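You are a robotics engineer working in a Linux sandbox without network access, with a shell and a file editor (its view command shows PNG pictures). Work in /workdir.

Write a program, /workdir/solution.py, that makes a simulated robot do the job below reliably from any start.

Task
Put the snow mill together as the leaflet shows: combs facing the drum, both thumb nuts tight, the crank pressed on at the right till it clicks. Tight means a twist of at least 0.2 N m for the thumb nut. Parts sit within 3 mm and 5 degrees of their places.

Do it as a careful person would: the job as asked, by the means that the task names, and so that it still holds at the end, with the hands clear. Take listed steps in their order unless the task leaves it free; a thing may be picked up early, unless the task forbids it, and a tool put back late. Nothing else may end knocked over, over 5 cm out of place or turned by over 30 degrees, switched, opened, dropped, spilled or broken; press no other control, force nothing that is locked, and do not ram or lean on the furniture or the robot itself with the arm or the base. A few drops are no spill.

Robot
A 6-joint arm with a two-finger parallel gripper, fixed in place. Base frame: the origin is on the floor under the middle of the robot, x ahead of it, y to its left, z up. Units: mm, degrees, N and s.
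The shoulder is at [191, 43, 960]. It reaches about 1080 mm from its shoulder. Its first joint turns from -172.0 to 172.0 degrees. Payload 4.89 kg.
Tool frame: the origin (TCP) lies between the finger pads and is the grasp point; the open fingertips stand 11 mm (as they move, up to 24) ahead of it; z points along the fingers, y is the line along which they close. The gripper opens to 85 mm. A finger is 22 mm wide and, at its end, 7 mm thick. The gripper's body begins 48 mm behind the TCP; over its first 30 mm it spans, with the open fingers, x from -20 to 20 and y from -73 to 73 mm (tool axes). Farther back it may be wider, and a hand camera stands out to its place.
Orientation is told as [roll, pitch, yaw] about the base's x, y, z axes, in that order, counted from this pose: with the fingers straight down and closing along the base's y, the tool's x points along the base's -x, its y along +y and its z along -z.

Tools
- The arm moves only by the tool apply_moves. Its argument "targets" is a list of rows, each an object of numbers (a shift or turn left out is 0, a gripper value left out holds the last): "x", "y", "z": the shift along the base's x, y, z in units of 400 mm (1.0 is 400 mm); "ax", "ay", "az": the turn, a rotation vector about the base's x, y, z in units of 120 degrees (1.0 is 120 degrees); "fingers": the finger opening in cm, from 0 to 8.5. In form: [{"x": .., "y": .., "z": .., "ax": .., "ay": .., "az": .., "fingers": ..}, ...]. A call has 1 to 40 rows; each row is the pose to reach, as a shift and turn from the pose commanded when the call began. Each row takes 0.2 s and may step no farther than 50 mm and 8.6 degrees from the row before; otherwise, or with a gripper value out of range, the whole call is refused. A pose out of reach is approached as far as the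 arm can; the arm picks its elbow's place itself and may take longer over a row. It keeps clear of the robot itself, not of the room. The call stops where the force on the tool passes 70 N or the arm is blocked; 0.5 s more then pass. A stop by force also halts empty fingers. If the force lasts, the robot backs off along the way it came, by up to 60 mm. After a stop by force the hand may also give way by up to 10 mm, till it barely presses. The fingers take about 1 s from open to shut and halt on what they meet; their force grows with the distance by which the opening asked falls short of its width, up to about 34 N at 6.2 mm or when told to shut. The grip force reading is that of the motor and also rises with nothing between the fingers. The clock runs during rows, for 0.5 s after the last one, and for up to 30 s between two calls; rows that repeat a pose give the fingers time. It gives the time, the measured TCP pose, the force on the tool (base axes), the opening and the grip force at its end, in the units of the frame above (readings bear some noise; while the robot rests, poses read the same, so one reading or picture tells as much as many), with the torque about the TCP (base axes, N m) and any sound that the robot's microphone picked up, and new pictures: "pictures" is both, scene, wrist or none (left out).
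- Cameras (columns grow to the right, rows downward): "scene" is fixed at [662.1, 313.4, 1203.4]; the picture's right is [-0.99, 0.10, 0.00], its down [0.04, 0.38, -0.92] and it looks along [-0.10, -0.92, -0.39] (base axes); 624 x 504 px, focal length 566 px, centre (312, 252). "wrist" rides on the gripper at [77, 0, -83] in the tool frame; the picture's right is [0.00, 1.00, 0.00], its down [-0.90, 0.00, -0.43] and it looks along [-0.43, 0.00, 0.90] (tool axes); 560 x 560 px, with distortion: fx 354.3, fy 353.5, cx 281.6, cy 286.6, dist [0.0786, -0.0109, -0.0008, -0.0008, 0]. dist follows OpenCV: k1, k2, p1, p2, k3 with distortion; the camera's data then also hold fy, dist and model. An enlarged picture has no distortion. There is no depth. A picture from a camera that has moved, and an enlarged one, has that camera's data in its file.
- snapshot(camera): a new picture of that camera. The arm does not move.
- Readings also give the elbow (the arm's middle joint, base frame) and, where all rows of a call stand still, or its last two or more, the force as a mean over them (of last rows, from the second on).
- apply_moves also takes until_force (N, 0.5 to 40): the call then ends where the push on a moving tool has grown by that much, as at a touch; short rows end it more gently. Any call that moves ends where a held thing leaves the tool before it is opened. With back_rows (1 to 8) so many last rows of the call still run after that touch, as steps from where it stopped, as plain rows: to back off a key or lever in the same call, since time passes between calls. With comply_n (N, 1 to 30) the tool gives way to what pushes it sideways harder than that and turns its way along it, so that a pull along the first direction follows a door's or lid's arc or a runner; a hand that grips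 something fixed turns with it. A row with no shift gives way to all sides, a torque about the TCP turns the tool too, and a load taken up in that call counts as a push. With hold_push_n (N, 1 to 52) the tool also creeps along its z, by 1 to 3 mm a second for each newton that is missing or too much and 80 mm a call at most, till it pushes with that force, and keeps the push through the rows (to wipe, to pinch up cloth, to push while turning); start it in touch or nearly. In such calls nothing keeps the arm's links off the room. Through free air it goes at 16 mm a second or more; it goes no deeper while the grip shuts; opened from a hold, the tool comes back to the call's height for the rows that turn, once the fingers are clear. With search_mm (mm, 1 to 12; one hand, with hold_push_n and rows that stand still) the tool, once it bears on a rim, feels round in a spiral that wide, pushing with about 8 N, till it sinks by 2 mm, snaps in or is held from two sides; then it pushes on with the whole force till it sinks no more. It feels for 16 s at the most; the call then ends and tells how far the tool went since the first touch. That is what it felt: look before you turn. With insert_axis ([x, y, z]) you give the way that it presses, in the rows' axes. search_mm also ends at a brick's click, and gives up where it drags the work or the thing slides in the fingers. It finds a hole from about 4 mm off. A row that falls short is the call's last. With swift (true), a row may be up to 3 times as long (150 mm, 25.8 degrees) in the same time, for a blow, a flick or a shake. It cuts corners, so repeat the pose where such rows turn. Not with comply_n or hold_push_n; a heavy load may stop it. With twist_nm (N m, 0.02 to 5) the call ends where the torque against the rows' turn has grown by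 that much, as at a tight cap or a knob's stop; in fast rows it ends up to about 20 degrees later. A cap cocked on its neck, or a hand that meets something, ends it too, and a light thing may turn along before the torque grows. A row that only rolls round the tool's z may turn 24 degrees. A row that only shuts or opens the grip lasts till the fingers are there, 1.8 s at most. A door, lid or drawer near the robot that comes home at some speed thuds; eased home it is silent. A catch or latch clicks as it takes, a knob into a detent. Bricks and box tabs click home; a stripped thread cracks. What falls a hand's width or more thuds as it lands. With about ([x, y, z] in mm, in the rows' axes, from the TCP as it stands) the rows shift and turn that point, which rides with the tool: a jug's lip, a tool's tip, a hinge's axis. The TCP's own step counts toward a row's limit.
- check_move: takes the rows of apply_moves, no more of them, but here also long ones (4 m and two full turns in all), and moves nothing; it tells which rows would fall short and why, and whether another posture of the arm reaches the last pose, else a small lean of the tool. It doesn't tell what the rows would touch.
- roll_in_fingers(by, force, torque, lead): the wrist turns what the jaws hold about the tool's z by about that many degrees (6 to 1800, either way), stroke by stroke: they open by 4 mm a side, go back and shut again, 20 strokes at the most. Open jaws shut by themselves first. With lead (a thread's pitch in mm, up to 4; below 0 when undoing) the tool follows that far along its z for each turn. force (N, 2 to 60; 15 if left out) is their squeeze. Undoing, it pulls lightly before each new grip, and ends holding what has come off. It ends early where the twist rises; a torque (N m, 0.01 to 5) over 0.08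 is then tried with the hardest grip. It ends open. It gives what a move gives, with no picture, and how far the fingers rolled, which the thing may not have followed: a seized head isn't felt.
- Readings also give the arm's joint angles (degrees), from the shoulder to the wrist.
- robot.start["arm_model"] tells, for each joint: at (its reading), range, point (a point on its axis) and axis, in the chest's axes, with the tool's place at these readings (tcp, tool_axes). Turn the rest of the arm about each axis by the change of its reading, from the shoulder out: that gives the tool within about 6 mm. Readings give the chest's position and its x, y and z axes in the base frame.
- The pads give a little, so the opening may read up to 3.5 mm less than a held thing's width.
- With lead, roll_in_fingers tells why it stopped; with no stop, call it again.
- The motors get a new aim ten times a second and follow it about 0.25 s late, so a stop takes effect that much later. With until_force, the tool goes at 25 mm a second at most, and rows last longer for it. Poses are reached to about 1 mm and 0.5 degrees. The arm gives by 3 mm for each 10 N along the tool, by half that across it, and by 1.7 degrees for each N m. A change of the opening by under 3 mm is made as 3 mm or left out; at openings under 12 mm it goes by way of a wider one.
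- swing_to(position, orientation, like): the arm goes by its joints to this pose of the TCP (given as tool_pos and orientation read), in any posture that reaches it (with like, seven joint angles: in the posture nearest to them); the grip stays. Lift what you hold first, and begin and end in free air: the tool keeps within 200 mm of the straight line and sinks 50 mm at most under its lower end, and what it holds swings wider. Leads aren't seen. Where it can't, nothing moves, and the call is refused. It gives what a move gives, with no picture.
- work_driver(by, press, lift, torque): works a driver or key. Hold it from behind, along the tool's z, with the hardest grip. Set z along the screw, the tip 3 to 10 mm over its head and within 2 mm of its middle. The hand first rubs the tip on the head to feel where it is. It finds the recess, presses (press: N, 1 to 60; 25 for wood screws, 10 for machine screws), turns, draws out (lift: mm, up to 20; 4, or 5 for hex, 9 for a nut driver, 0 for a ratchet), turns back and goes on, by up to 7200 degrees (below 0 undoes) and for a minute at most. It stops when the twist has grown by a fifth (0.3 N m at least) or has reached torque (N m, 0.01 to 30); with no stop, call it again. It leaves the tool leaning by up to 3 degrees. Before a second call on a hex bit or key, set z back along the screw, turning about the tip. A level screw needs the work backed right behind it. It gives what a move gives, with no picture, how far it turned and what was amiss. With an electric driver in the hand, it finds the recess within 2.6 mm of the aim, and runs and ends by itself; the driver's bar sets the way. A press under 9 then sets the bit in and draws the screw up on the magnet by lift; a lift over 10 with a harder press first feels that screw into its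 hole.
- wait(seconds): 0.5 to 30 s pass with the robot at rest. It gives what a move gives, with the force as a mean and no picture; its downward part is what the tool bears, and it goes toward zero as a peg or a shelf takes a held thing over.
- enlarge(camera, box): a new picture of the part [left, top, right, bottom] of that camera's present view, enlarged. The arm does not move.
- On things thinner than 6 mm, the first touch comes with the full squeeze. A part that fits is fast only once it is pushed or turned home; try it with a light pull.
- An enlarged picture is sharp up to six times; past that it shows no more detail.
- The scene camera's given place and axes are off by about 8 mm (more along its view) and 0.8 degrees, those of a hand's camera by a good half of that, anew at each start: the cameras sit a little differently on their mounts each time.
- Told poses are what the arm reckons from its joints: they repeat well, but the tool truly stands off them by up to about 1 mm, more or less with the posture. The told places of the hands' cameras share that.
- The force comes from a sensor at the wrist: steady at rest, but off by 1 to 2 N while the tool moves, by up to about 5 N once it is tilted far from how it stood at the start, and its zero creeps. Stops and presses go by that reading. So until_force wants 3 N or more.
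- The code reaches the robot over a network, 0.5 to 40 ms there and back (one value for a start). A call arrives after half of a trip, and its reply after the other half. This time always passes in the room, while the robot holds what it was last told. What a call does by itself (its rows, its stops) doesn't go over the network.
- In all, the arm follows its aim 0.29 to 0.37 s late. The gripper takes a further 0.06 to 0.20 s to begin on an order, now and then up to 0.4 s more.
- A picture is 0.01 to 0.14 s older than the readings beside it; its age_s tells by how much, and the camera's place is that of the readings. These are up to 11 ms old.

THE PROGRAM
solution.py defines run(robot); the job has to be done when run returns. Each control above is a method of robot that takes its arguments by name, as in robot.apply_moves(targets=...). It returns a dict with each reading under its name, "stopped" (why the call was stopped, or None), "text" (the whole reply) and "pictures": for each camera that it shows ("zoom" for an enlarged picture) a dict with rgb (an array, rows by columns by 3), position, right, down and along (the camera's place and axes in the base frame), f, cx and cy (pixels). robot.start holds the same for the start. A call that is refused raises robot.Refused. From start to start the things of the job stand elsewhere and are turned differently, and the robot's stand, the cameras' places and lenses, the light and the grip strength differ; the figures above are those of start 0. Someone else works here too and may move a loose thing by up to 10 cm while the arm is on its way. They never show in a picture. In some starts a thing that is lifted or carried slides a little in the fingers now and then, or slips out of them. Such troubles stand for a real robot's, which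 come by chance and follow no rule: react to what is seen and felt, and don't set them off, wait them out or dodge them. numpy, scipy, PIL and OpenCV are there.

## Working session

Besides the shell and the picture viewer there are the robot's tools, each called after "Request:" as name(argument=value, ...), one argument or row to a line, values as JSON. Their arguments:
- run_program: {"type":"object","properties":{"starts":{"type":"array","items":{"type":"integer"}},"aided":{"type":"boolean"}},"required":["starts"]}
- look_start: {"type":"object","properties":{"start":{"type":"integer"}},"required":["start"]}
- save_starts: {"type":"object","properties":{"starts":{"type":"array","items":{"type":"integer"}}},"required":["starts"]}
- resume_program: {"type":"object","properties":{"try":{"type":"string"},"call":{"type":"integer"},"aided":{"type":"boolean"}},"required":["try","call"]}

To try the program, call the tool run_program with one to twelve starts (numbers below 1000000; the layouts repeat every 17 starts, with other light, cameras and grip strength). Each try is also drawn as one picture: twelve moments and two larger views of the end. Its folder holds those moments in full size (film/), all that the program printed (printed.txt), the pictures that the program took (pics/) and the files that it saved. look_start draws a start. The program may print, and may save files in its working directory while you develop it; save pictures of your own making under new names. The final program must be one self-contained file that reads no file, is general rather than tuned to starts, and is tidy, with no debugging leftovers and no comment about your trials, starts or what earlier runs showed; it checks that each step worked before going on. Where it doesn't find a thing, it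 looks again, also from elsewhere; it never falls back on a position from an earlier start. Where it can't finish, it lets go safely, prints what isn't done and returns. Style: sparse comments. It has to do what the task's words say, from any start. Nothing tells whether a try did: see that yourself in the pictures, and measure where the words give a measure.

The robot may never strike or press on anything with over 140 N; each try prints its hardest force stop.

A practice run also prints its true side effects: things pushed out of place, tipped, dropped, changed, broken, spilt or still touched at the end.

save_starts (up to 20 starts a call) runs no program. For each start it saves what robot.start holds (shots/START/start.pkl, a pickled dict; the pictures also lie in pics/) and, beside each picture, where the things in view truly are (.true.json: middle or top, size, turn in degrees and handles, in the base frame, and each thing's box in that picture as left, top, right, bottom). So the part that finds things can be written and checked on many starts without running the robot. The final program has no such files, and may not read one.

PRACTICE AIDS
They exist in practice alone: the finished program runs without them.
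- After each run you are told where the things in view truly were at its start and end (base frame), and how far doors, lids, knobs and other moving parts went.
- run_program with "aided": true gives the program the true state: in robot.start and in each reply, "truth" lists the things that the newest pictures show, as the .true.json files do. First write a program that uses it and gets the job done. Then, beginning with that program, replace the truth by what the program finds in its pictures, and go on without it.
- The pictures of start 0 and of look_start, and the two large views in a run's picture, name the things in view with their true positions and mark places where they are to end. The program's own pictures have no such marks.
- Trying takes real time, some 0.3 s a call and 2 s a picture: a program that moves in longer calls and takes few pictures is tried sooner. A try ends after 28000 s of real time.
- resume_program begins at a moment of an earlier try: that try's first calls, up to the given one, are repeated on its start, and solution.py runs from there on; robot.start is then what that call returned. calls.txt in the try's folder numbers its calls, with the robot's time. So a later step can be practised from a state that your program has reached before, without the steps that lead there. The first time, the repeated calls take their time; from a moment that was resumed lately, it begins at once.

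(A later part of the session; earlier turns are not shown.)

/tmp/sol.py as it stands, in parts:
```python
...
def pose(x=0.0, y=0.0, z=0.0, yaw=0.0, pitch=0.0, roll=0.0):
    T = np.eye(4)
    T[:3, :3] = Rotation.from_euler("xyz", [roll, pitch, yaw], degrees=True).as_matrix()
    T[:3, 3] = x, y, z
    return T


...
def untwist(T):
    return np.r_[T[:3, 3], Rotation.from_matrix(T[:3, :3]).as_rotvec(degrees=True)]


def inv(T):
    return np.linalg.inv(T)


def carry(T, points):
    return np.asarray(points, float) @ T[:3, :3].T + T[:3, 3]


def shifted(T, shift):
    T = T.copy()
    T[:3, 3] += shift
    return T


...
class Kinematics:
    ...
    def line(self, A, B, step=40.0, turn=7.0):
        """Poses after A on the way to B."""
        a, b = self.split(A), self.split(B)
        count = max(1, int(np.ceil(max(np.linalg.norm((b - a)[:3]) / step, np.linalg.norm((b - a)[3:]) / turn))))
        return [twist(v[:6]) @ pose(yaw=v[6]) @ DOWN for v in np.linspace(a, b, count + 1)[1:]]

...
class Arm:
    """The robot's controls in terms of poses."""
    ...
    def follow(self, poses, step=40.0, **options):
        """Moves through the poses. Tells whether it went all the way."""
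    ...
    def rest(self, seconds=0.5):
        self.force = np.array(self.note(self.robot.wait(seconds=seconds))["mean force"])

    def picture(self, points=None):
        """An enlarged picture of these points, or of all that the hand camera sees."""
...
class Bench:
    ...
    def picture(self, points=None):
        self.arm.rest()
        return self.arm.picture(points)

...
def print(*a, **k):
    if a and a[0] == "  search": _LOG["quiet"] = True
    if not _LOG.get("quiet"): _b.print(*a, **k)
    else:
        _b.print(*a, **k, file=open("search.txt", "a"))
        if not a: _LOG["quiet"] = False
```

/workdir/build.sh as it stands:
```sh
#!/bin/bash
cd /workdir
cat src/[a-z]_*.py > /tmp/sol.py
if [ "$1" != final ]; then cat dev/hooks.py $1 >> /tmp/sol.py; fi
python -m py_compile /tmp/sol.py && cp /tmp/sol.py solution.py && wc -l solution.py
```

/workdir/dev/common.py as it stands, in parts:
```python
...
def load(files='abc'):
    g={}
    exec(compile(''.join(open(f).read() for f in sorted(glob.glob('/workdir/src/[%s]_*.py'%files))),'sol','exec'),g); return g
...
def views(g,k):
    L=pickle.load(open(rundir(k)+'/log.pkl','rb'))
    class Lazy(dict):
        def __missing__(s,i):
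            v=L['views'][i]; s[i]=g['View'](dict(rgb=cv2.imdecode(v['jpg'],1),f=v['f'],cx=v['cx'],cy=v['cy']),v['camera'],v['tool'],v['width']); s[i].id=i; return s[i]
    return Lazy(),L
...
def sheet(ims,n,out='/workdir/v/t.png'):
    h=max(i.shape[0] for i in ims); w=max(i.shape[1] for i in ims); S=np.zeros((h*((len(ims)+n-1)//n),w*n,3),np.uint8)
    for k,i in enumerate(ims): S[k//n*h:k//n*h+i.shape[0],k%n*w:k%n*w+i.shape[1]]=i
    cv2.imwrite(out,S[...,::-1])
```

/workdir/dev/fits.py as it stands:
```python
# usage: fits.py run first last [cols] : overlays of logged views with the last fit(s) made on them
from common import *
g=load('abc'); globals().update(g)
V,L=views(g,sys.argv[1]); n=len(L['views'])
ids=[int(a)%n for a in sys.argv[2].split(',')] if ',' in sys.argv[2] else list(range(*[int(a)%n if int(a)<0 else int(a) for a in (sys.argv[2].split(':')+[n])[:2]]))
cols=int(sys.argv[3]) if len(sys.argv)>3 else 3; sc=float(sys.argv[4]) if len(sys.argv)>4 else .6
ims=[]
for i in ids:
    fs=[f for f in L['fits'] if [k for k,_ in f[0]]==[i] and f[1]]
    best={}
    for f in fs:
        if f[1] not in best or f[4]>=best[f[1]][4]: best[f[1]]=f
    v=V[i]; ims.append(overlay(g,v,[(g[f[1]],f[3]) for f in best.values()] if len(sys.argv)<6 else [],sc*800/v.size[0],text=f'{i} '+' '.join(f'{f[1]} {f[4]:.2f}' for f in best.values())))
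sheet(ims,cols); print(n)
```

View /workdir/v/t.png

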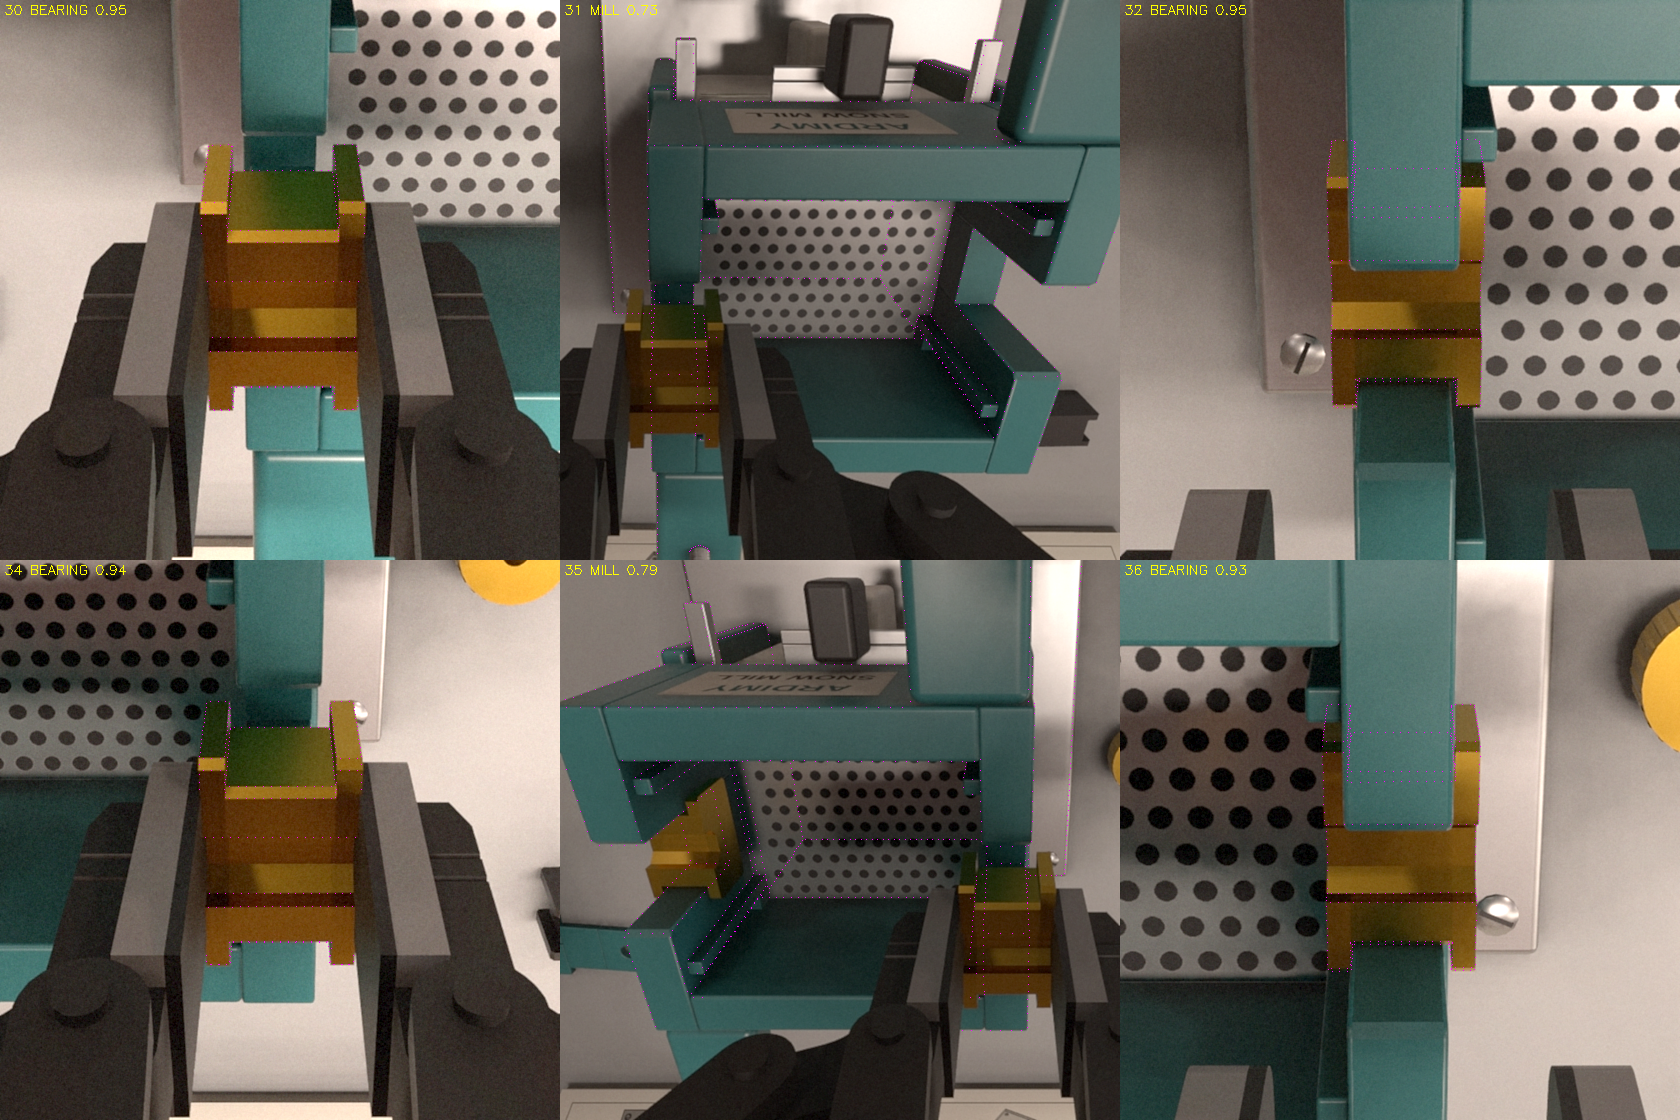

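Request:
run_program(
  starts=[1],
)

```text
start 1: the program ran to its end; ended at 1058 s after 577 calls; force stops 0; side effects: none; picture: runs/018_start1/film.png
truly, at the start (base frame, mm): snow screen middle [353.0, -430.0, 751.0], turned 109.0 degrees; snow drawer middle [492.0, -709.0, 766.0], turned 38.0 degrees; brass bearing middle [490.0, -468.0, 748.0], turned 45.0 degrees; bearing keeper middle [564.0, -632.0, 750.0], turned -43.0 degrees; steel comb middle [239.0, -531.0, 770.0], turned -124.0 degrees; brass bearing middle [256.0, -703.0, 748.0], turned -77.0 degrees; bearing keeper middle [588.0, -495.0, 750.0], turned 91.0 degrees; steel comb middle [154.0, -601.0, 770.0], turned -131.0 degrees; toothed drum middle [27.0, -672.0, 773.0], turned 128.0 degrees; mill hopper middle [269.0, -848.0, 765.0], turned -50.0 degrees; hopper lid middle [84.0, -767.0, 756.0], turned 151.0 degrees; thumb nut middle [453.0, -577.0, 749.0], turned -179.0 degrees; thumb nut middle [419.0, -517.0, 749.0], turned 113.0 degrees; mill crank middle [165.0, -684.0, 751.0], turned -137.0 degrees; drum rest middle [33.0, -666.0, 757.0], turned -142.0 degrees
truly, at the end (base frame, mm): snow screen middle [369.0, -638.0, 817.0], turned -135.0 degrees; snow drawer middle [371.0, -640.0, 772.0], turned -135.0 degrees; bearing keeper middle [411.0, -614.0, 850.0], turned 45.0 degrees; brass bearing middle [411.0, -615.0, 832.0], turned -135.0 degrees; toothed drum middle [371.0, -654.0, 840.0], turned 135.0 degrees; mill hopper middle [377.0, -647.0, 885.0], turned 45.0 degrees; hopper lid middle [377.0, -647.0, 918.0], turned 135.0 degrees; thumb nut middle [350.0, -565.0, 877.0], turned 131.0 degrees; thumb nut middle [406.0, -729.0, 873.0], turned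 93.0 degrees; mill crank middle [322.0, -714.0, 789.0], turned 85.0 degrees; leaflet middle [593.0, -862.0, 873.0], turned -135.0 degrees; drum rest middle [33.0, -666.0, 757.0], turned -142.0 degrees
ed': 'the jaws are shut, and hold nothing'}
time_s: 963.0
tool_pos: [346.6, -557.4, 911.2]
orientation: [8.7, -1.1, -160.7]
force: [-0.3, -1.3, -0.3]
mean force: [-0.42, -1.14, -0.32]
moment: [0.19, -0.04, 0.01]
width: 0.0
grip_force: 29.7
joint angles: [-75.0, 21.2, 0.0, 103.1, 133.1, 90.4, 85.6]
elbow: [107.1, -147.2, 1355.9]
chest position: [0.1, -0.0, 960.1]
chest axes: [[1.0, 0.0, 0.0], [0.0, 1.0, 0.0], [0.0, 0.0, 1.0]]
fingers rolled: 0.0
strokes: 0
stopped: the jaws are shut, and hold nothing
  nut [ -2.06  -2.8   13.89   7.1   10.17 -84.82] [-0.3 -1.3 -0.3]
   ~ 965.1 {'stopped': 'the jaws are shut, and hold nothing'}
time_s: 965.1
tool_pos: [346.6, -557.4, 911.2]
orientation: [8.7, -1.1, -160.7]
force: [-0.3, -1.2, -0.3]
mean force: [-0.39, -1.13, -0.33]
moment: [0.17, -0.04, 0.01]
width: 0.0
grip_force: 30.2
joint angles: [-75.0, 21.2, 0.0, 103.1, 133.1, 90.4, 85.6]
elbow: [107.1, -147.2, 1355.9]
chest position: [0.1, -0.0, 960.1]
chest axes: [[1.0, 0.0, 0.0], [0.0, 1.0, 0.0], [0.0, 0.0, 1.0]]
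fingers rolled: 0.0
strokes: 0
stopped: the jaws are shut, and hold nothing
  nut [ -2.06  -2.8   13.89   7.1   10.17 -84.82] [-0.3 -1.2 -0.3]
   ~ 967.2 {'stopped': 'the jaws are shut, and hold nothing'}
time_s: 967.2
tool_pos: [346.7, -557.4, 911.2]
orientation: [8.7, -1.1, -160.7]
force: [-0.4, -1.2, -0.5]
mean force: [-0.42, -1.12, -0.34]
moment: [0.16, -0.05, 0.01]
width: 0.0
grip_force: 30.0
joint angles: [-75.0, 21.2, 0.0, 103.1, 133.1, 90.4, 85.6]
elbow: [107.1, -147.2, 1355.9]
chest position: [0.1, -0.0, 960.1]
chest axes: [[1.0, 0.0, 0.0], [0.0, 1.0, 0.0], [0.0, 0.0, 1.0]]
fingers rolled: 0.0
strokes: 0
stopped: the jaws are shut, and hold nothing
  nut [ -2.13  -2.73  13.89   7.1   10.17 -84.82] [-0.4 -1.2 -0.5]
  confirm thumb nut [ 0.34  0.25  3.64 -0.25  0.22 -0.2 ] 0.93 0.77
fetch crank 1.2 3 38
  locate crank 0.59 [-0.62 -0.2   0.01  0.02 -0.01  0.45]
  grip crank 21.6 22 [-0.2 -1.   0.2]
  regard [0.68 0.61] [-0.52  0.04 -0.06  0.04 -1.85  0.2 ] [-0.04 -0.93 -0.63]
  mill [-0.31 -0.07  0.06 -0.01  0.    0.03] 0.7
  crank 0 0 [64.69  0.19 99.59  0.15 -0.02  0.28] [ 1.49  0.35 -0.5 ]
fetch lid 0.0 0 37.6
  locate lid 0.87 [-0.24 -0.17  0.31  0.01 -0.   -0.06]
  grip lid 21.2 21.6 [ 0.1 -1.1  0.3]
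  regard [0.97 0.8 ] [ 0.2   0.   -0.19  0.06 -0.51 -0.05] [-0.04 -0.7  -0.59]
  mill [ 0.07 -0.44 -0.08 -0.02 -0.   -0.03] 0.77
  lower [0 0] [ 0.15 -0.44  1.39  0.04 -0.01 -0.  ]
  confirm lid [ 0.66 -0.38  1.03  0.69 -0.59 -0.11] 0.98 0.85
cpu 38
```

```bash
cd /workdir && grep -v -E "^(time_s|tool_pos|orientation|force|mean force|moment|width|grip_force|joint angles|elbow|chest)" runs/018_start1/printed.txt | sed -n '18,200p' | cut -c1-330
```

```text
  regard [0.76 0.68] [-0.47  0.07 -0.37  0.09 -0.25 -0.1 ] [ 0.07  0.28 -1.35]
  regard [0.73 0.65] [-0.19  0.01  0.29 -0.08  0.44 -0.13] [-0.16  0.2  -1.03]
  mill [-0.2  -0.16  0.07 -0.   -0.01 -0.02] 0.81
  slid [ 0.  -0.1 -1.9]
  push 15 -0.620879078275665 [-0.6  0.6 -0.7]
  confirm screen [-0.  0.  0.  0. -0. -0.] 0.0 0.0
fetch bearing 0.1 0 35.2
  locate bearing 0.52 [-0.27 -0.08  0.1  -0.   -0.    0.04]
  grip bearing 19.1 19.2 [-0.3  0.1  0.1]
  regard [0.62 0.56] [-0.16  0.   -0.26  0.02  0.25 -0.05] [-0.08 -0.35 -0.04]
  mill [-0.31  0.21  0.22 -0.01  0.02 -0.01] 0.72
  lower [0 0] [ 0.11 -0.06 -0.07 -0.14 -0.17 -0.13]
  confirm bearing [-0.01 -0.35  0.43 -0.1  -0.16 -0.13] 0.95 0.45
fetch bearing 0.5 0 35.2
  locate bearing 0.57 [-0.41 -0.32  0.05 -0.   -0.    0.09]
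  grip bearing 19.1 19.2 [ 0.2 -0.2  0.3]
  regard [0.61 0.55] [-0.42 -0.03 -0.16  0.07  0.37 -0.22] [ 0.01 -0.56 -0.06]
  mill [ 0.11  0.03  0.23 -0.03 -0.03  0.01] 0.77
  lower [0 0] [ 0.38  0.2   0.17  0.07 -0.36  0.03]
  confirm bearing [ 0.34 -0.03  0.67 -0.09 -0.01 -0.02] 0.91 0.44
fetch comb 0.7 0 20
  locate comb 0.59 [-0.53  0.09 -0.09 -0.02 -0.    0.18]
  grip comb 3.9 4 [0.2 0.3 0.2]
  regard [0.59 0.53] [-0.13 -0.05 -0.11 -0.12 -0.3  -0.17] [-0.48 -0.13 -1.41]
  mill [-0.29 -0.15 -0.03 -0.03  0.04 -0.02] 0.81
  lower [0 0] [-0.19 -0.94 42.25 -0.21 -0.11  0.3 ]
  lower [0.6 0. ] [-0.28 -0.48  0.35 -0.11  0.19 -0.3 ]
  confirm comb [-0.37  0.53  0.05  0.5  -0.36 -0.23] 0.83 0.61
fetch comb 0.3 0 20
  locate comb 0.62 [ 0.   -0.12  0.06 -0.01 -0.    0.42]
  grip comb 3.9 4 [-0.7 -0.7  0.1]
  regard [0.62 0.53] [ 0.28 -0.02 -0.38  0.18 -0.32 -0.08] [-0.33 -0.44 -0.88]
  mill [ 0.02  0.08  0.01  0.01 -0.04 -0.06] 0.79
  lower [0 0] [ 0.33 -0.16 41.82 -0.3   0.02 -0.25]
  lower [0.6 0. ] [ 0.59 -0.06 -0.27 -0.1  -0.19 -0.15]
  confirm comb [-0.07  0.12  0.36 -0.21  0.11  0.75] 0.85 0.47
fetch drum 0.2 0 85.0
  locate drum 0.43 [-0.25 -0.26 -0.1  -0.   -0.    0.11]
  grip drum 70.4 71 [ 0.  -0.1  2.2]
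  regard [0.48 0.43] [-0.59  0.03 -0.06 -0.04 -0.53 -0.12] [-0.11  0.24 -3.12]
  mill [ 0.08  0.21  0.24 -0.03  0.01  0.  ] 0.72
  lower [0 0] [-0.48 -0.11  0.11  0.27 -0.    0.23]
  confirm drum [-0.26 -0.09 -0.08  0.   -0.02  0.35] 0.78 0.42
fetch keeper 0.2 0 35.2
  locate keeper 0.56 [-0.16 -0.24  0.16 -0.   -0.   -0.27]
  grip keeper 19.1 19.2 [ 0.1 -0.3 -0.5]
  regard [0.56 0.5 ] [-0.12 -0.02 -0.32  0.22  0.31 -0.09] [-0.1  -0.66  0.46]
  mill [-0.45  0.18  0.14 -0.02  0.02 -0.01] 0.72
  lower [0 0] [-0.08  0.06  5.05 -0.17 -0.17  0.31]
  confirm keeper [-0.51 -0.23  1.09 -0.14  0.01  0.18] 0.92 0.57
fetch keeper 0.3 0 35.2
  locate keeper 0.57 [-0.31 -0.39  0.22  0.    0.    0.23]
  grip keeper 19.1 19.2 [-0.5  0.2  0.1]
  regard [0.56 0.5 ] [ 0.2  -0.04 -0.35  0.14  0.34 -0.14] [-0.29 -0.69  0.19]
  mill [ 0.2   0.01  0.22 -0.05 -0.02 -0.01] 0.84
  lower [0 0] [-0.59  0.19  4.94  0.17  0.05 -0.14]
  confirm keeper [ 0.1  -0.65  0.98 -0.1  -0.03  0.21] 0.89 0.53
fetch hopper 0.2 0 85.0
  locate hopper 0.74 [-0.58  0.49 -0.48  0.   -0.02  0.08]
  grip hopper 78.0 78 [ 0.3 -0.6  0.3]
  regard [0.78 0.69] [-0.41  0.08  0.29  0.06 -0.07  0.05] [-0.54 -1.01 -1.77]
  mill [-0.07 -0.06  0.15  0.01 -0.   -0.05] 0.83
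  lower [0 0] [ 0.32 -0.09  0.42  0.03 -0.09  0.31]
  confirm hopper [ 0.29 -0.25 -0.29  0.05 -0.22  0.4 ] 0.88 0.78
fetch thumb nut 0.0 0 43.2
  locate thumb nut 0.79 [-0.27 -0.06 -0.08  0.   -0.   -5.74]
  grip thumb nut 25.3 27.2 [ 0.2 -1.   0.3]
  regard [0.59 0.53] [-0.35 -0.01  0.09  0.06  0.74 -0.  ] [ 0.41 -0.61 -0.68]
  mill [-0.04  0.12  0.04 -0.   -0.   -0.01] 0.74
  nut [-0.16 -0.22  7.05 -0.11  0.31 -0.07] [-1.6 -0.8 -1.5]
   ~ 754.5 {'fingers rolled': 1050.0, 'strokes': 7}
fingers rolled: 1050.0
strokes: 7
  nut [   0.09   -0.46    5.34    1.71    2.29 -150.55] [ 0.2 -0.8 -0.3]
   ~ 818.2 {'fingers rolled': 900.0, 'strokes': 6}
fingers rolled: 900.0
strokes: 6
  nut [   0.11   -1.58    3.84    2.3     1.84 -150.74] [-0.1 -0.6 -0.1]
   ~ 854.1 {'stopped': 'the twist at the wrist rose to the torque asked for', 'fingers rolled': 240.0, 'strokes': 4}
fingers rolled: 240.0
strokes: 4
stopped: the twist at the wrist rose to the torque asked for
  nut [ 0.28  0.18  3.46 -0.42 -0.79 11.41] [ 0.  -1.1 -0.2]
  confirm thumb nut [ 0.08 -0.17  0.22 -0.03 -0.16  0.17] 0.96 0.71
fetch thumb nut 4.9 8 35.2
  locate thumb nut 0.77 [-0.6  -0.15 -0.15  0.    0.   -3.34]
  grip thumb nut 26.9 27.2 [0.  0.1 0.9]
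  regard [0.76 0.67] [-0.41 -0.01 -0.03 -0.23  0.15  0.04] [-0.03 -1.    0.12]
  mill [ 0.17  0.83  0.34  0.01 -0.01  0.11] 0.87
  nut [-0.05  0.11  7.11  0.17  0.26 -0.19] [ 0.7 -0.9  0.9]
   ~ 960.8 {'stopped': 'the grip shut on nothing', 'fingers rolled': 814.0, 'strokes': 6}
fingers rolled: 814.0
strokes: 6
stopped: the grip shut on nothing
  nut [ -2.06  -2.8   13.89   7.1   10.17 -84.82] [-0.5 -1.  -0.2]
   ~ 963.0 {'stopped': 'the jaws are shut, and hold nothing'}
fingers rolled: 0.0
strokes: 0
stopped: the jaws are shut, and hold nothing
  nut [ -2.06  -2.8   13.89   7.1   10.17 -84.82] [-0.3 -1.3 -0.3]
   ~ 965.1 {'stopped': 'the jaws are shut, and hold nothing'}
fingers rolled: 0.0
strokes: 0
stopped: the jaws are shut, and hold nothing
  nut [ -2.06  -2.8   13.89   7.1   10.17 -84.82] [-0.3 -1.2 -0.3]
   ~ 967.2 {'stopped': 'the jaws are shut, and hold nothing'}
fingers rolled: 0.0
strokes: 0
stopped: the jaws are shut, and hold nothing
  nut [ -2.13  -2.73  13.89   7.1   10.17 -84.82] [-0.4 -1.2 -0.5]
  confirm thumb nut [ 0.34  0.25  3.64 -0.25  0.22 -0.2 ] 0.93 0.77
fetch crank 1.2 3 38
  locate crank 0.59 [-0.62 -0.2   0.01  0.02 -0.01  0.45]
  grip crank 21.6 22 [-0.2 -1.   0.2]
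  regard [0.68 0.61] [-0.52  0.04 -0.06  0.04 -1.85  0.2 ] [-0.04 -0.93 -0.63]
  mill [-0.31 -0.07  0.06 -0.01  0.    0.03] 0.7
  crank 0 0 [64.69  0.19 99.59  0.15 -0.02  0.28] [ 1.49  0.35 -0.5 ]
fetch lid 0.0 0 37.6
  locate lid 0.87 [-0.24 -0.17  0.31  0.01 -0.   -0.06]
  grip lid 21.2 21.6 [ 0.1 -1.1  0.3]
  regard [0.97 0.8 ] [ 0.2   0.   -0.19  0.06 -0.51 -0.05] [-0.04 -0.7  -0.59]
  mill [ 0.07 -0.44 -0.08 -0.02 -0.   -0.03] 0.77
  lower [0 0] [ 0.15 -0.44  1.39  0.04 -0.01 -0.  ]
  confirm lid [ 0.66 -0.38  1.03  0.69 -0.59 -0.11] 0.98 0.85
cpu 38
```

View /workdir/runs/018_start1/film.png

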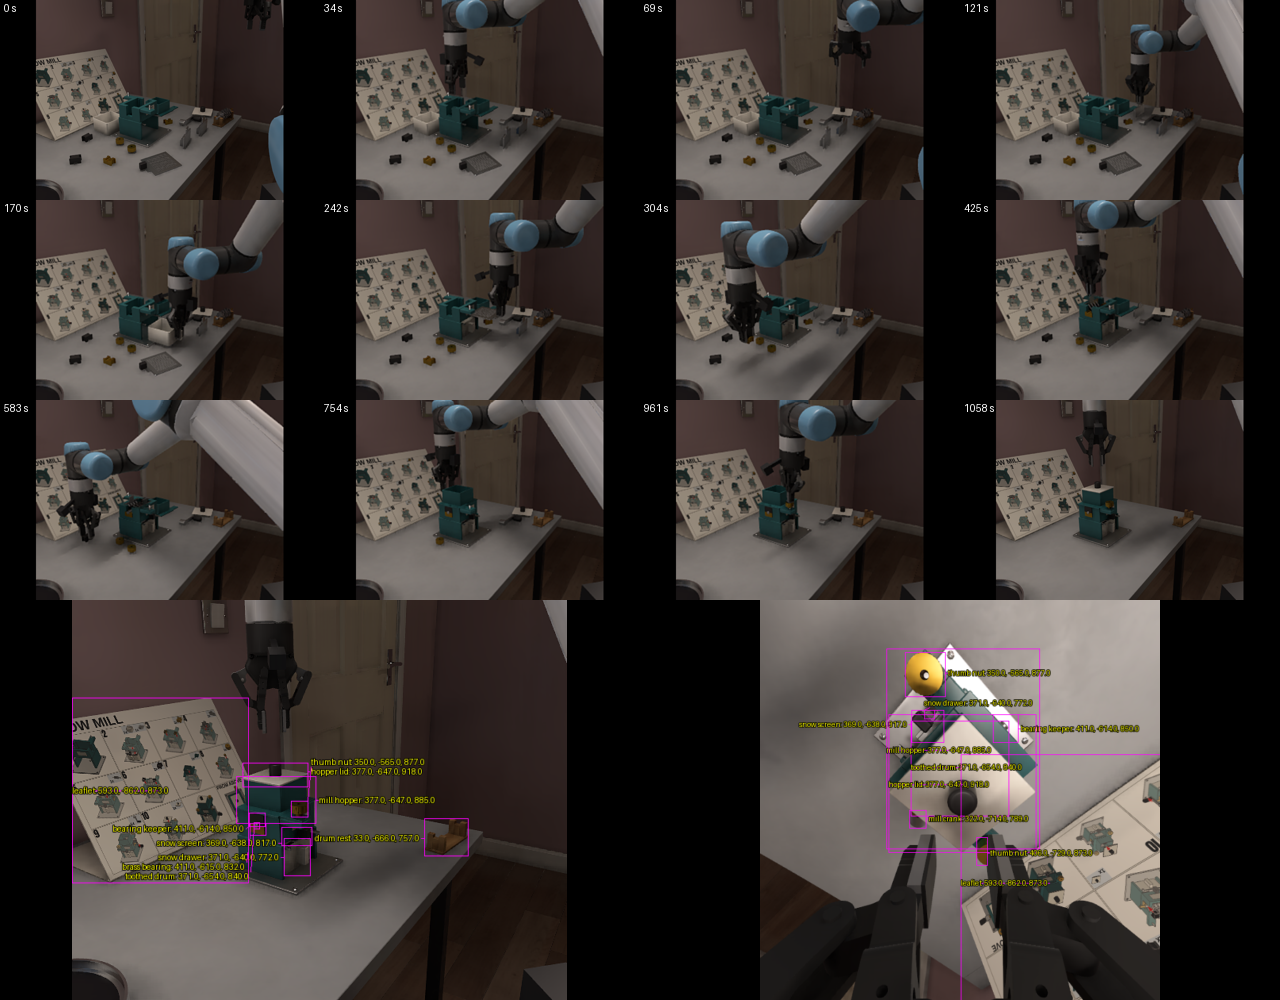

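```bash
cd /workdir/dev && python fits.py 018_start1 -9,-8,-7,-6,-5,-1 3 .7; grep -n -E "roll_in|snapshot" ../runs/018_start1/calls.txt; sed -n '440,456p;520,552p' ../runs/018_start1/calls.txt | cut -c1-60 | tr '\n' ';'
```

```text
78
1:1 0.0 s snapshot
478:478 754.5 s roll_in_fingers
479:479 818.2 s roll_in_fingers
480:480 854.1 s roll_in_fingers
508:508 960.8 s roll_in_fingers
509:509 963.0 s roll_in_fingers
510:510 965.1 s roll_in_fingers
511:511 967.2 s roll_in_fingers
544:544 1014.6 s snapshot
440 639.7 s apply_moves;441 640.5 s apply_moves;442 641.3 s apply_moves;443 642.2 s apply_moves;444 645.4 s apply_moves;445 646.9 s apply_moves;446 648.9 s apply_moves;447 650.3 s apply_moves;448 651.7 s apply_moves;449 653.1 s apply_moves;450 654.2 s wait;451 654.2 s enlarge;452 655.0 s check_move;453 658.1 s apply_moves;454 659.1 s apply_moves;455 660.1 s wait;456 660.1 s enlarge;520 981.4 s wait;521 981.4 s enlarge;522 983.3 s apply_moves;523 986.4 s apply_moves;524 988.8 s apply_moves;525 990.5 s apply_moves;526 991.7 s apply_moves;527 993.1 s apply_moves;528 993.4 s check_move;529 998.6 s apply_moves;530 999.6 s wait;531 999.6 s enlarge;532 1000.8 s wait;533 1000.8 s enlarge;534 1001.7 s apply_moves;535 1002.5 s apply_moves;536 1003.4 s apply_moves;537 1004.2 s apply_moves;538 1009.2 s apply_moves;539 1010.7 s apply_moves;540 1012.1 s apply_moves;541 1013.6 s apply_moves;542 1014.6 s wait;543 1014.6 s enlarge;544 1014.6 s snapshot;545 1014.8 s check_move;546 1020.3 s apply_moves;547 1022.1 s apply_moves;548 1023.1 s wait;549 1023.1 s enlarge;550 1025.0 s apply_moves;551 1028.1 s apply_moves;552 1030.7 s apply_moves;
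```

View /workdir/v/t.png

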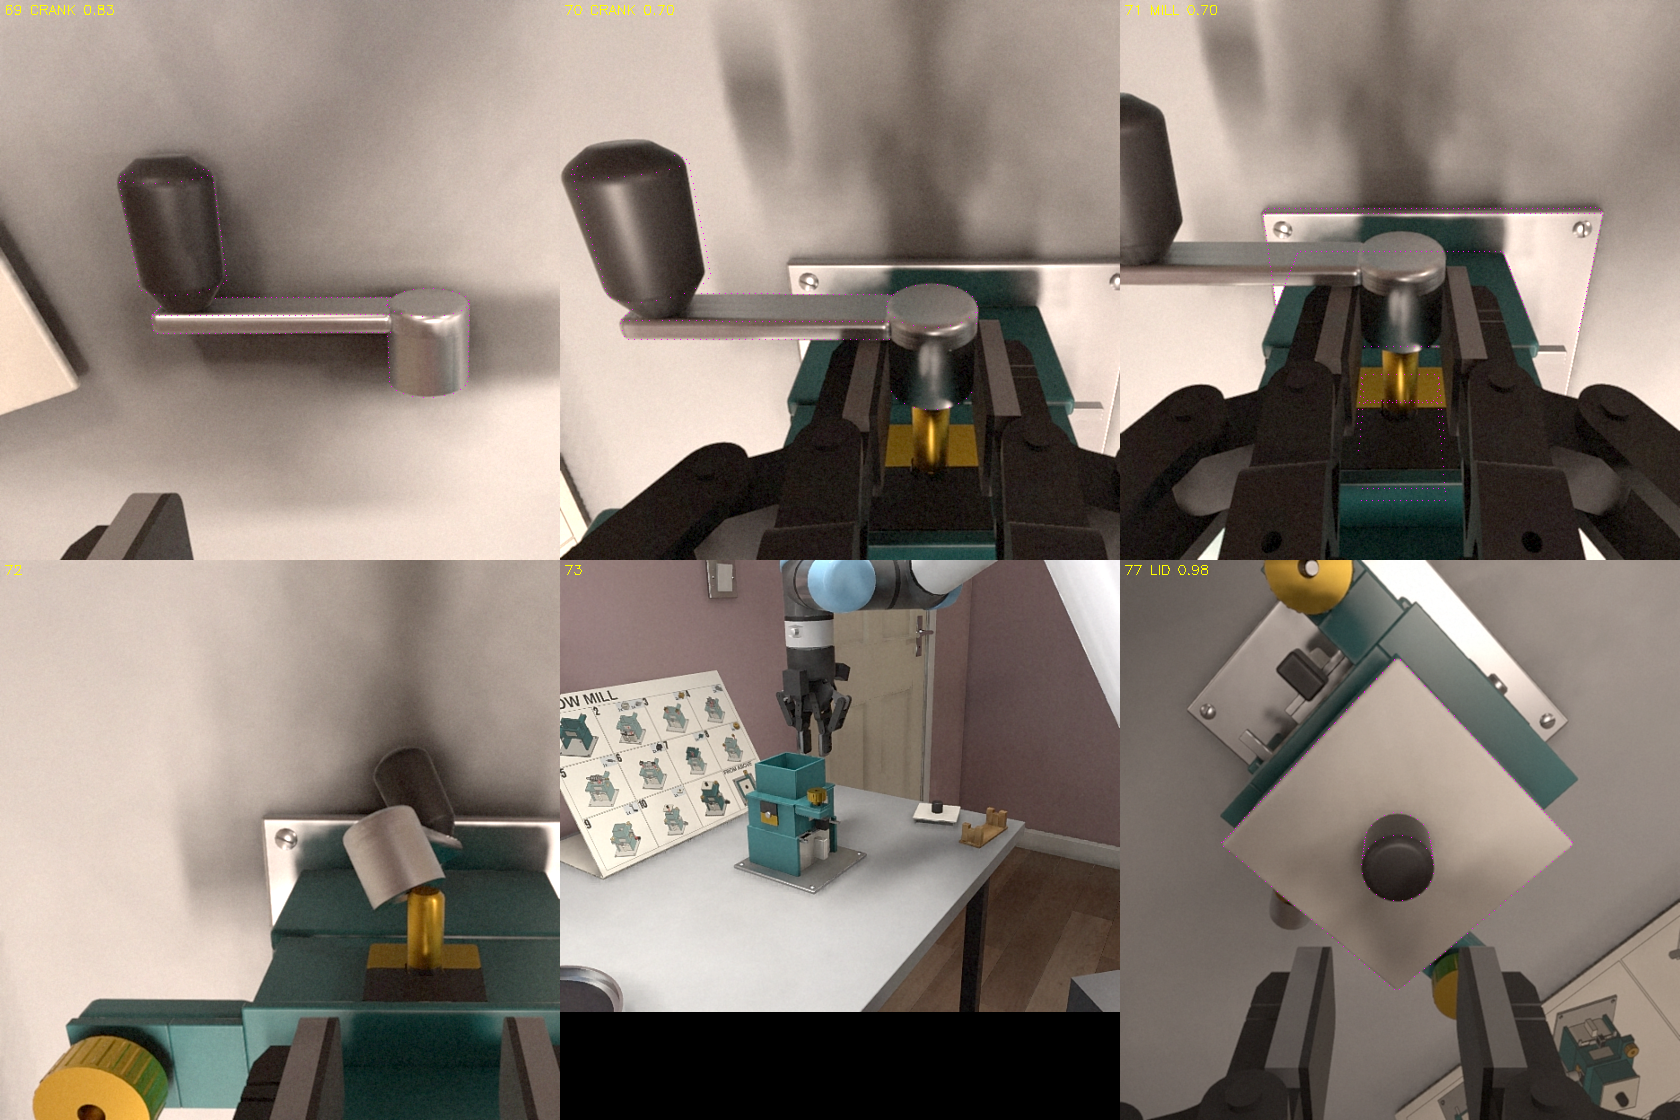

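```bash
cd /workdir && cat > dev/p2.py <<'E'
def run(robot):
    arm = Arm(robot)
    M = pose(378.1,-647.15,739.15,-135.02)
    X = M[:3,0]
    T0 = arm.tool
    print(untwist(inv(M)@T0))
    for k in range(1,14):
        arm.follow([shifted(arm.tool, 0.9*X)], 0.7)
        arm.rest()
        print(k, carry(inv(M), arm.tool[:3,3]), M[:3,:3].T@arm.force, M[:3,:3].T@np.array(arm.reply["moment"])) if False else None
        break
    for k in range(1,12):
        arm.follow([shifted(T0, -0.8*k*X)], 1.0)
        arm.rest()
        print(k, carry(inv(M), arm.tool[:3,3]), M[:3,:3].T@arm.force, M[:3,:3].T@np.array(arm.reply["moment"]))
        if abs(arm.force@X) > 30: break
    arm.picture(carry(arm.tool,[[-40,-40,20],[40,40,20]]))
    _pickle.dump(_LOG, open("log.pkl", "wb"))
E
./build.sh dev/p2.py
```

```text
1496 solution.py
```

Request:
resume_program(
  try="018_start1",
  call=538,
)

```text
start 1: the program crashed; ended at 1009 s after 0 calls; force stops 0; side effects: sm crank is still touched; picture: runs/019_start1/film.png
truly, at the start (base frame, mm): snow screen middle [353.0, -430.0, 751.0], turned 109.0 degrees; snow drawer middle [492.0, -709.0, 766.0], turned 38.0 degrees; brass bearing middle [490.0, -468.0, 748.0], turned 45.0 degrees; bearing keeper middle [564.0, -632.0, 750.0], turned -43.0 degrees; steel comb middle [239.0, -531.0, 770.0], turned -124.0 degrees; brass bearing middle [256.0, -703.0, 748.0], turned -77.0 degrees; bearing keeper middle [588.0, -495.0, 750.0], turned 91.0 degrees; steel comb middle [154.0, -601.0, 770.0], turned -131.0 degrees; toothed drum middle [27.0, -672.0, 773.0], turned 128.0 degrees; mill hopper middle [269.0, -848.0, 765.0], turned -50.0 degrees; hopper lid middle [84.0, -767.0, 756.0], turned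 151.0 degrees; thumb nut middle [453.0, -577.0, 749.0], turned -179.0 degrees; thumb nut middle [419.0, -517.0, 749.0], turned 113.0 degrees; mill crank middle [165.0, -684.0, 751.0], turned -137.0 degrees; drum rest middle [33.0, -666.0, 757.0], turned -142.0 degrees
truly, at the end (base frame, mm): snow screen middle [369.0, -638.0, 817.0], turned -135.0 degrees; snow drawer middle [371.0, -640.0, 772.0], turned -135.0 degrees; brass bearing middle [346.0, -680.0, 832.0], turned 45.0 degrees; bearing keeper middle [411.0, -614.0, 850.0], turned 45.0 degrees; brass bearing middle [411.0, -615.0, 832.0], turned -135.0 degrees; bearing keeper middle [346.0, -680.0, 850.0], turned 45.0 degrees; toothed drum middle [371.0, -654.0, 840.0], turned 135.0 degrees; mill hopper middle [377.0, -647.0, 885.0], turned 45.0 degrees; hopper lid middle [84.0, -767.0, 756.0], turned 151.0 degrees; thumb nut middle [350.0, -565.0, 877.0], turned 131.0 degrees; thumb nut middle [406.0, -729.0, 873.0], turned 93.0 degrees; mill crank middle [334.0, -737.0, 840.0], turned -45.0 degrees; leaflet middle [593.0, -862.0, 873.0], turned -135.0 degrees; drum rest middle [33.0, -666.0, 757.0], turned -142.0 degrees
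Traceback (most recent call last):
  File "solution.py", line 1484, in run
    print(untwist(inv(M)@T0))
    ~~~~~^^^^^^^^^^^^^^^^^^^^
  File "solution.py", line 1474, in print
    if a and a[0] == "  search": _LOG["quiet"] = True
             ^^^^^^^^^^^^^^^^^^
ValueError: The truth value of an array with more than one element is ambiguous. Use a.any() or a.all()
```

```bash
cd /workdir && sed -i 's/if a and a\[0\] == "  search"/if a and str(a[0]) == "  search"/' dev/hooks.py && ./build.sh dev/p2.py
```

```text
1496 solution.py
```

Request:
resume_program(
  try="018_start1",
  call=538,
)

```text
start 1: the program crashed; ended at 1029 s after 18 calls; force stops 0; side effects: sm hopper is still touched; sm crank is still touched; picture: runs/020_start1/film.png
truly, at the start (base frame, mm): snow screen middle [353.0, -430.0, 751.0], turned 109.0 degrees; snow drawer middle [492.0, -709.0, 766.0], turned 38.0 degrees; brass bearing middle [490.0, -468.0, 748.0], turned 45.0 degrees; bearing keeper middle [564.0, -632.0, 750.0], turned -43.0 degrees; steel comb middle [239.0, -531.0, 770.0], turned -124.0 degrees; brass bearing middle [256.0, -703.0, 748.0], turned -77.0 degrees; bearing keeper middle [588.0, -495.0, 750.0], turned 91.0 degrees; steel comb middle [154.0, -601.0, 770.0], turned -131.0 degrees; toothed drum middle [27.0, -672.0, 773.0], turned 128.0 degrees; mill hopper middle [269.0, -848.0, 765.0], turned -50.0 degrees; hopper lid middle [84.0, -767.0, 756.0], turned 151.0 degrees; thumb nut middle [453.0, -577.0, 749.0], turned -179.0 degrees; thumb nut middle [419.0, -517.0, 749.0], turned 113.0 degrees; mill crank middle [165.0, -684.0, 751.0], turned -137.0 degrees; drum rest middle [33.0, -666.0, 757.0], turned -142.0 degrees
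truly, at the end (base frame, mm): snow screen middle [369.0, -638.0, 817.0], turned -135.0 degrees; snow drawer middle [371.0, -640.0, 772.0], turned -135.0 degrees; brass bearing middle [346.0, -680.0, 832.0], turned 45.0 degrees; bearing keeper middle [411.0, -614.0, 850.0], turned 45.0 degrees; brass bearing middle [411.0, -615.0, 832.0], turned -135.0 degrees; bearing keeper middle [346.0, -680.0, 850.0], turned 45.0 degrees; toothed drum middle [372.0, -653.0, 840.0], turned 135.0 degrees; mill hopper middle [379.0, -647.0, 885.0], turned 45.0 degrees; hopper lid middle [84.0, -767.0, 756.0], turned 151.0 degrees; thumb nut middle [350.0, -565.0, 877.0], turned 131.0 degrees; thumb nut middle [406.0, -729.0, 873.0], turned 92.0 degrees; mill crank middle [335.0, -736.0, 840.0], turned -45.0 degrees; leaflet middle [593.0, -862.0, 873.0], turned -135.0 degrees; drum rest middle [33.0, -666.0, 757.0], turned -142.0 degrees
[  69.12    0.27  116.35 -179.87   -0.82   -2.82]
1 [ 69.12   0.27 116.35] [ 1.56  0.45 -0.6 ] [-0.06  0.14 -0.02]
2 [ 67.71   0.41 116.65] [ 3.75  0.62 -2.06] [-0.1   0.17 -0.03]
3 [ 67.71   0.41 116.65] [ 4.76  0.33 -0.81] [-0.11  0.18 -0.04]
4 [ 67.56   0.41 116.65] [10.42  2.07 -1.42] [-0.16  0.21 -0.04]
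5 [ 67.42   0.27 116.65] [15.91  3.41 -0.15] [-0.06  0.23 -0.05]
6 [ 66.57  -0.01 116.65] [21.78  5.23 -0.36] [-0.1   0.34 -0.32]
7 [ 66.5    0.06 116.65] [28.76  3.94 -1.18] [-0.02  0.36 -0.38]
8 [ 66.5    0.06 116.65] [39.65  3.1   0.11] [-0.06  0.47 -0.49]
Traceback (most recent call last):
  File "solution.py", line 1495, in run
    arm.picture(carry(arm.tool,[[-40,-40,20],[40,40,20]]))
    ~~~~~~~~~~~^^^^^^^^^^^^^^^^^^^^^^^^^^^^^^^^^^^^^^^^^^^
  File "solution.py", line 764, in picture
    optics = self.robot.start["pictures"]["wrist"]
             ~~~~~~~~~~~~~~~~~~~~~~~~~~~~^^^^^^^^^
KeyError: 'wrist'
```

```bash
cd /workdir/dev && python - <<'E'
from common import *
g=load('abc'); globals().update(g)
V,L=views(g,'018_start1')
ims=[]
for i in (69,70):
    f=[f for f in L['fits'] if f[0] and f[0][0][0]==i][0]; v=V[i]; T=f[3]
    # rectify onto the plane z=0 and z=6.8 of the crank frame
    for z in (0,6.8):
        A=inv(v.camera)@T@pose(-5,-16,z); K=np.array([[v.f,0,v.centre[0]],[0,v.f,v.centre[1]],[0,0,1]]); s=9
        H=K@np.c_[A[:3,1]/s,A[:3,0]/s,A[:3,3]]
        im=cv2.warpPerspective(v.rgb,H,(96*s,70*s),flags=cv2.WARP_INVERSE_MAP|cv2.INTER_CUBIC)
        im=np.uint8(255*(im/255.)**.7)
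        for y in range(-15,80,5): cv2.line(im,((y+16)*s,0),((y+16)*s,8),(255,0,0)); cv2.putText(im,str(y),((y+16)*s-6,20),0,.35,(255,0,0))
        for x in range(0,65,5): cv2.line(im,(0,(x+5)*s),(8,(x+5)*s),(255,0,0)); cv2.putText(im,str(x),(10,(x+5)*s+4),0,.35,(255,0,0))
        for y in (-11,11,71.8,64.3): im[::4,int((y+16)*s)]=(0,0,255)
        for x in (0,17.1,22.1,23,59.5): im[int((x+5)*s),::4]=(0,0,255)
        ims.append(im)
sheet(ims,2)
E
```

```text
(no output)
```

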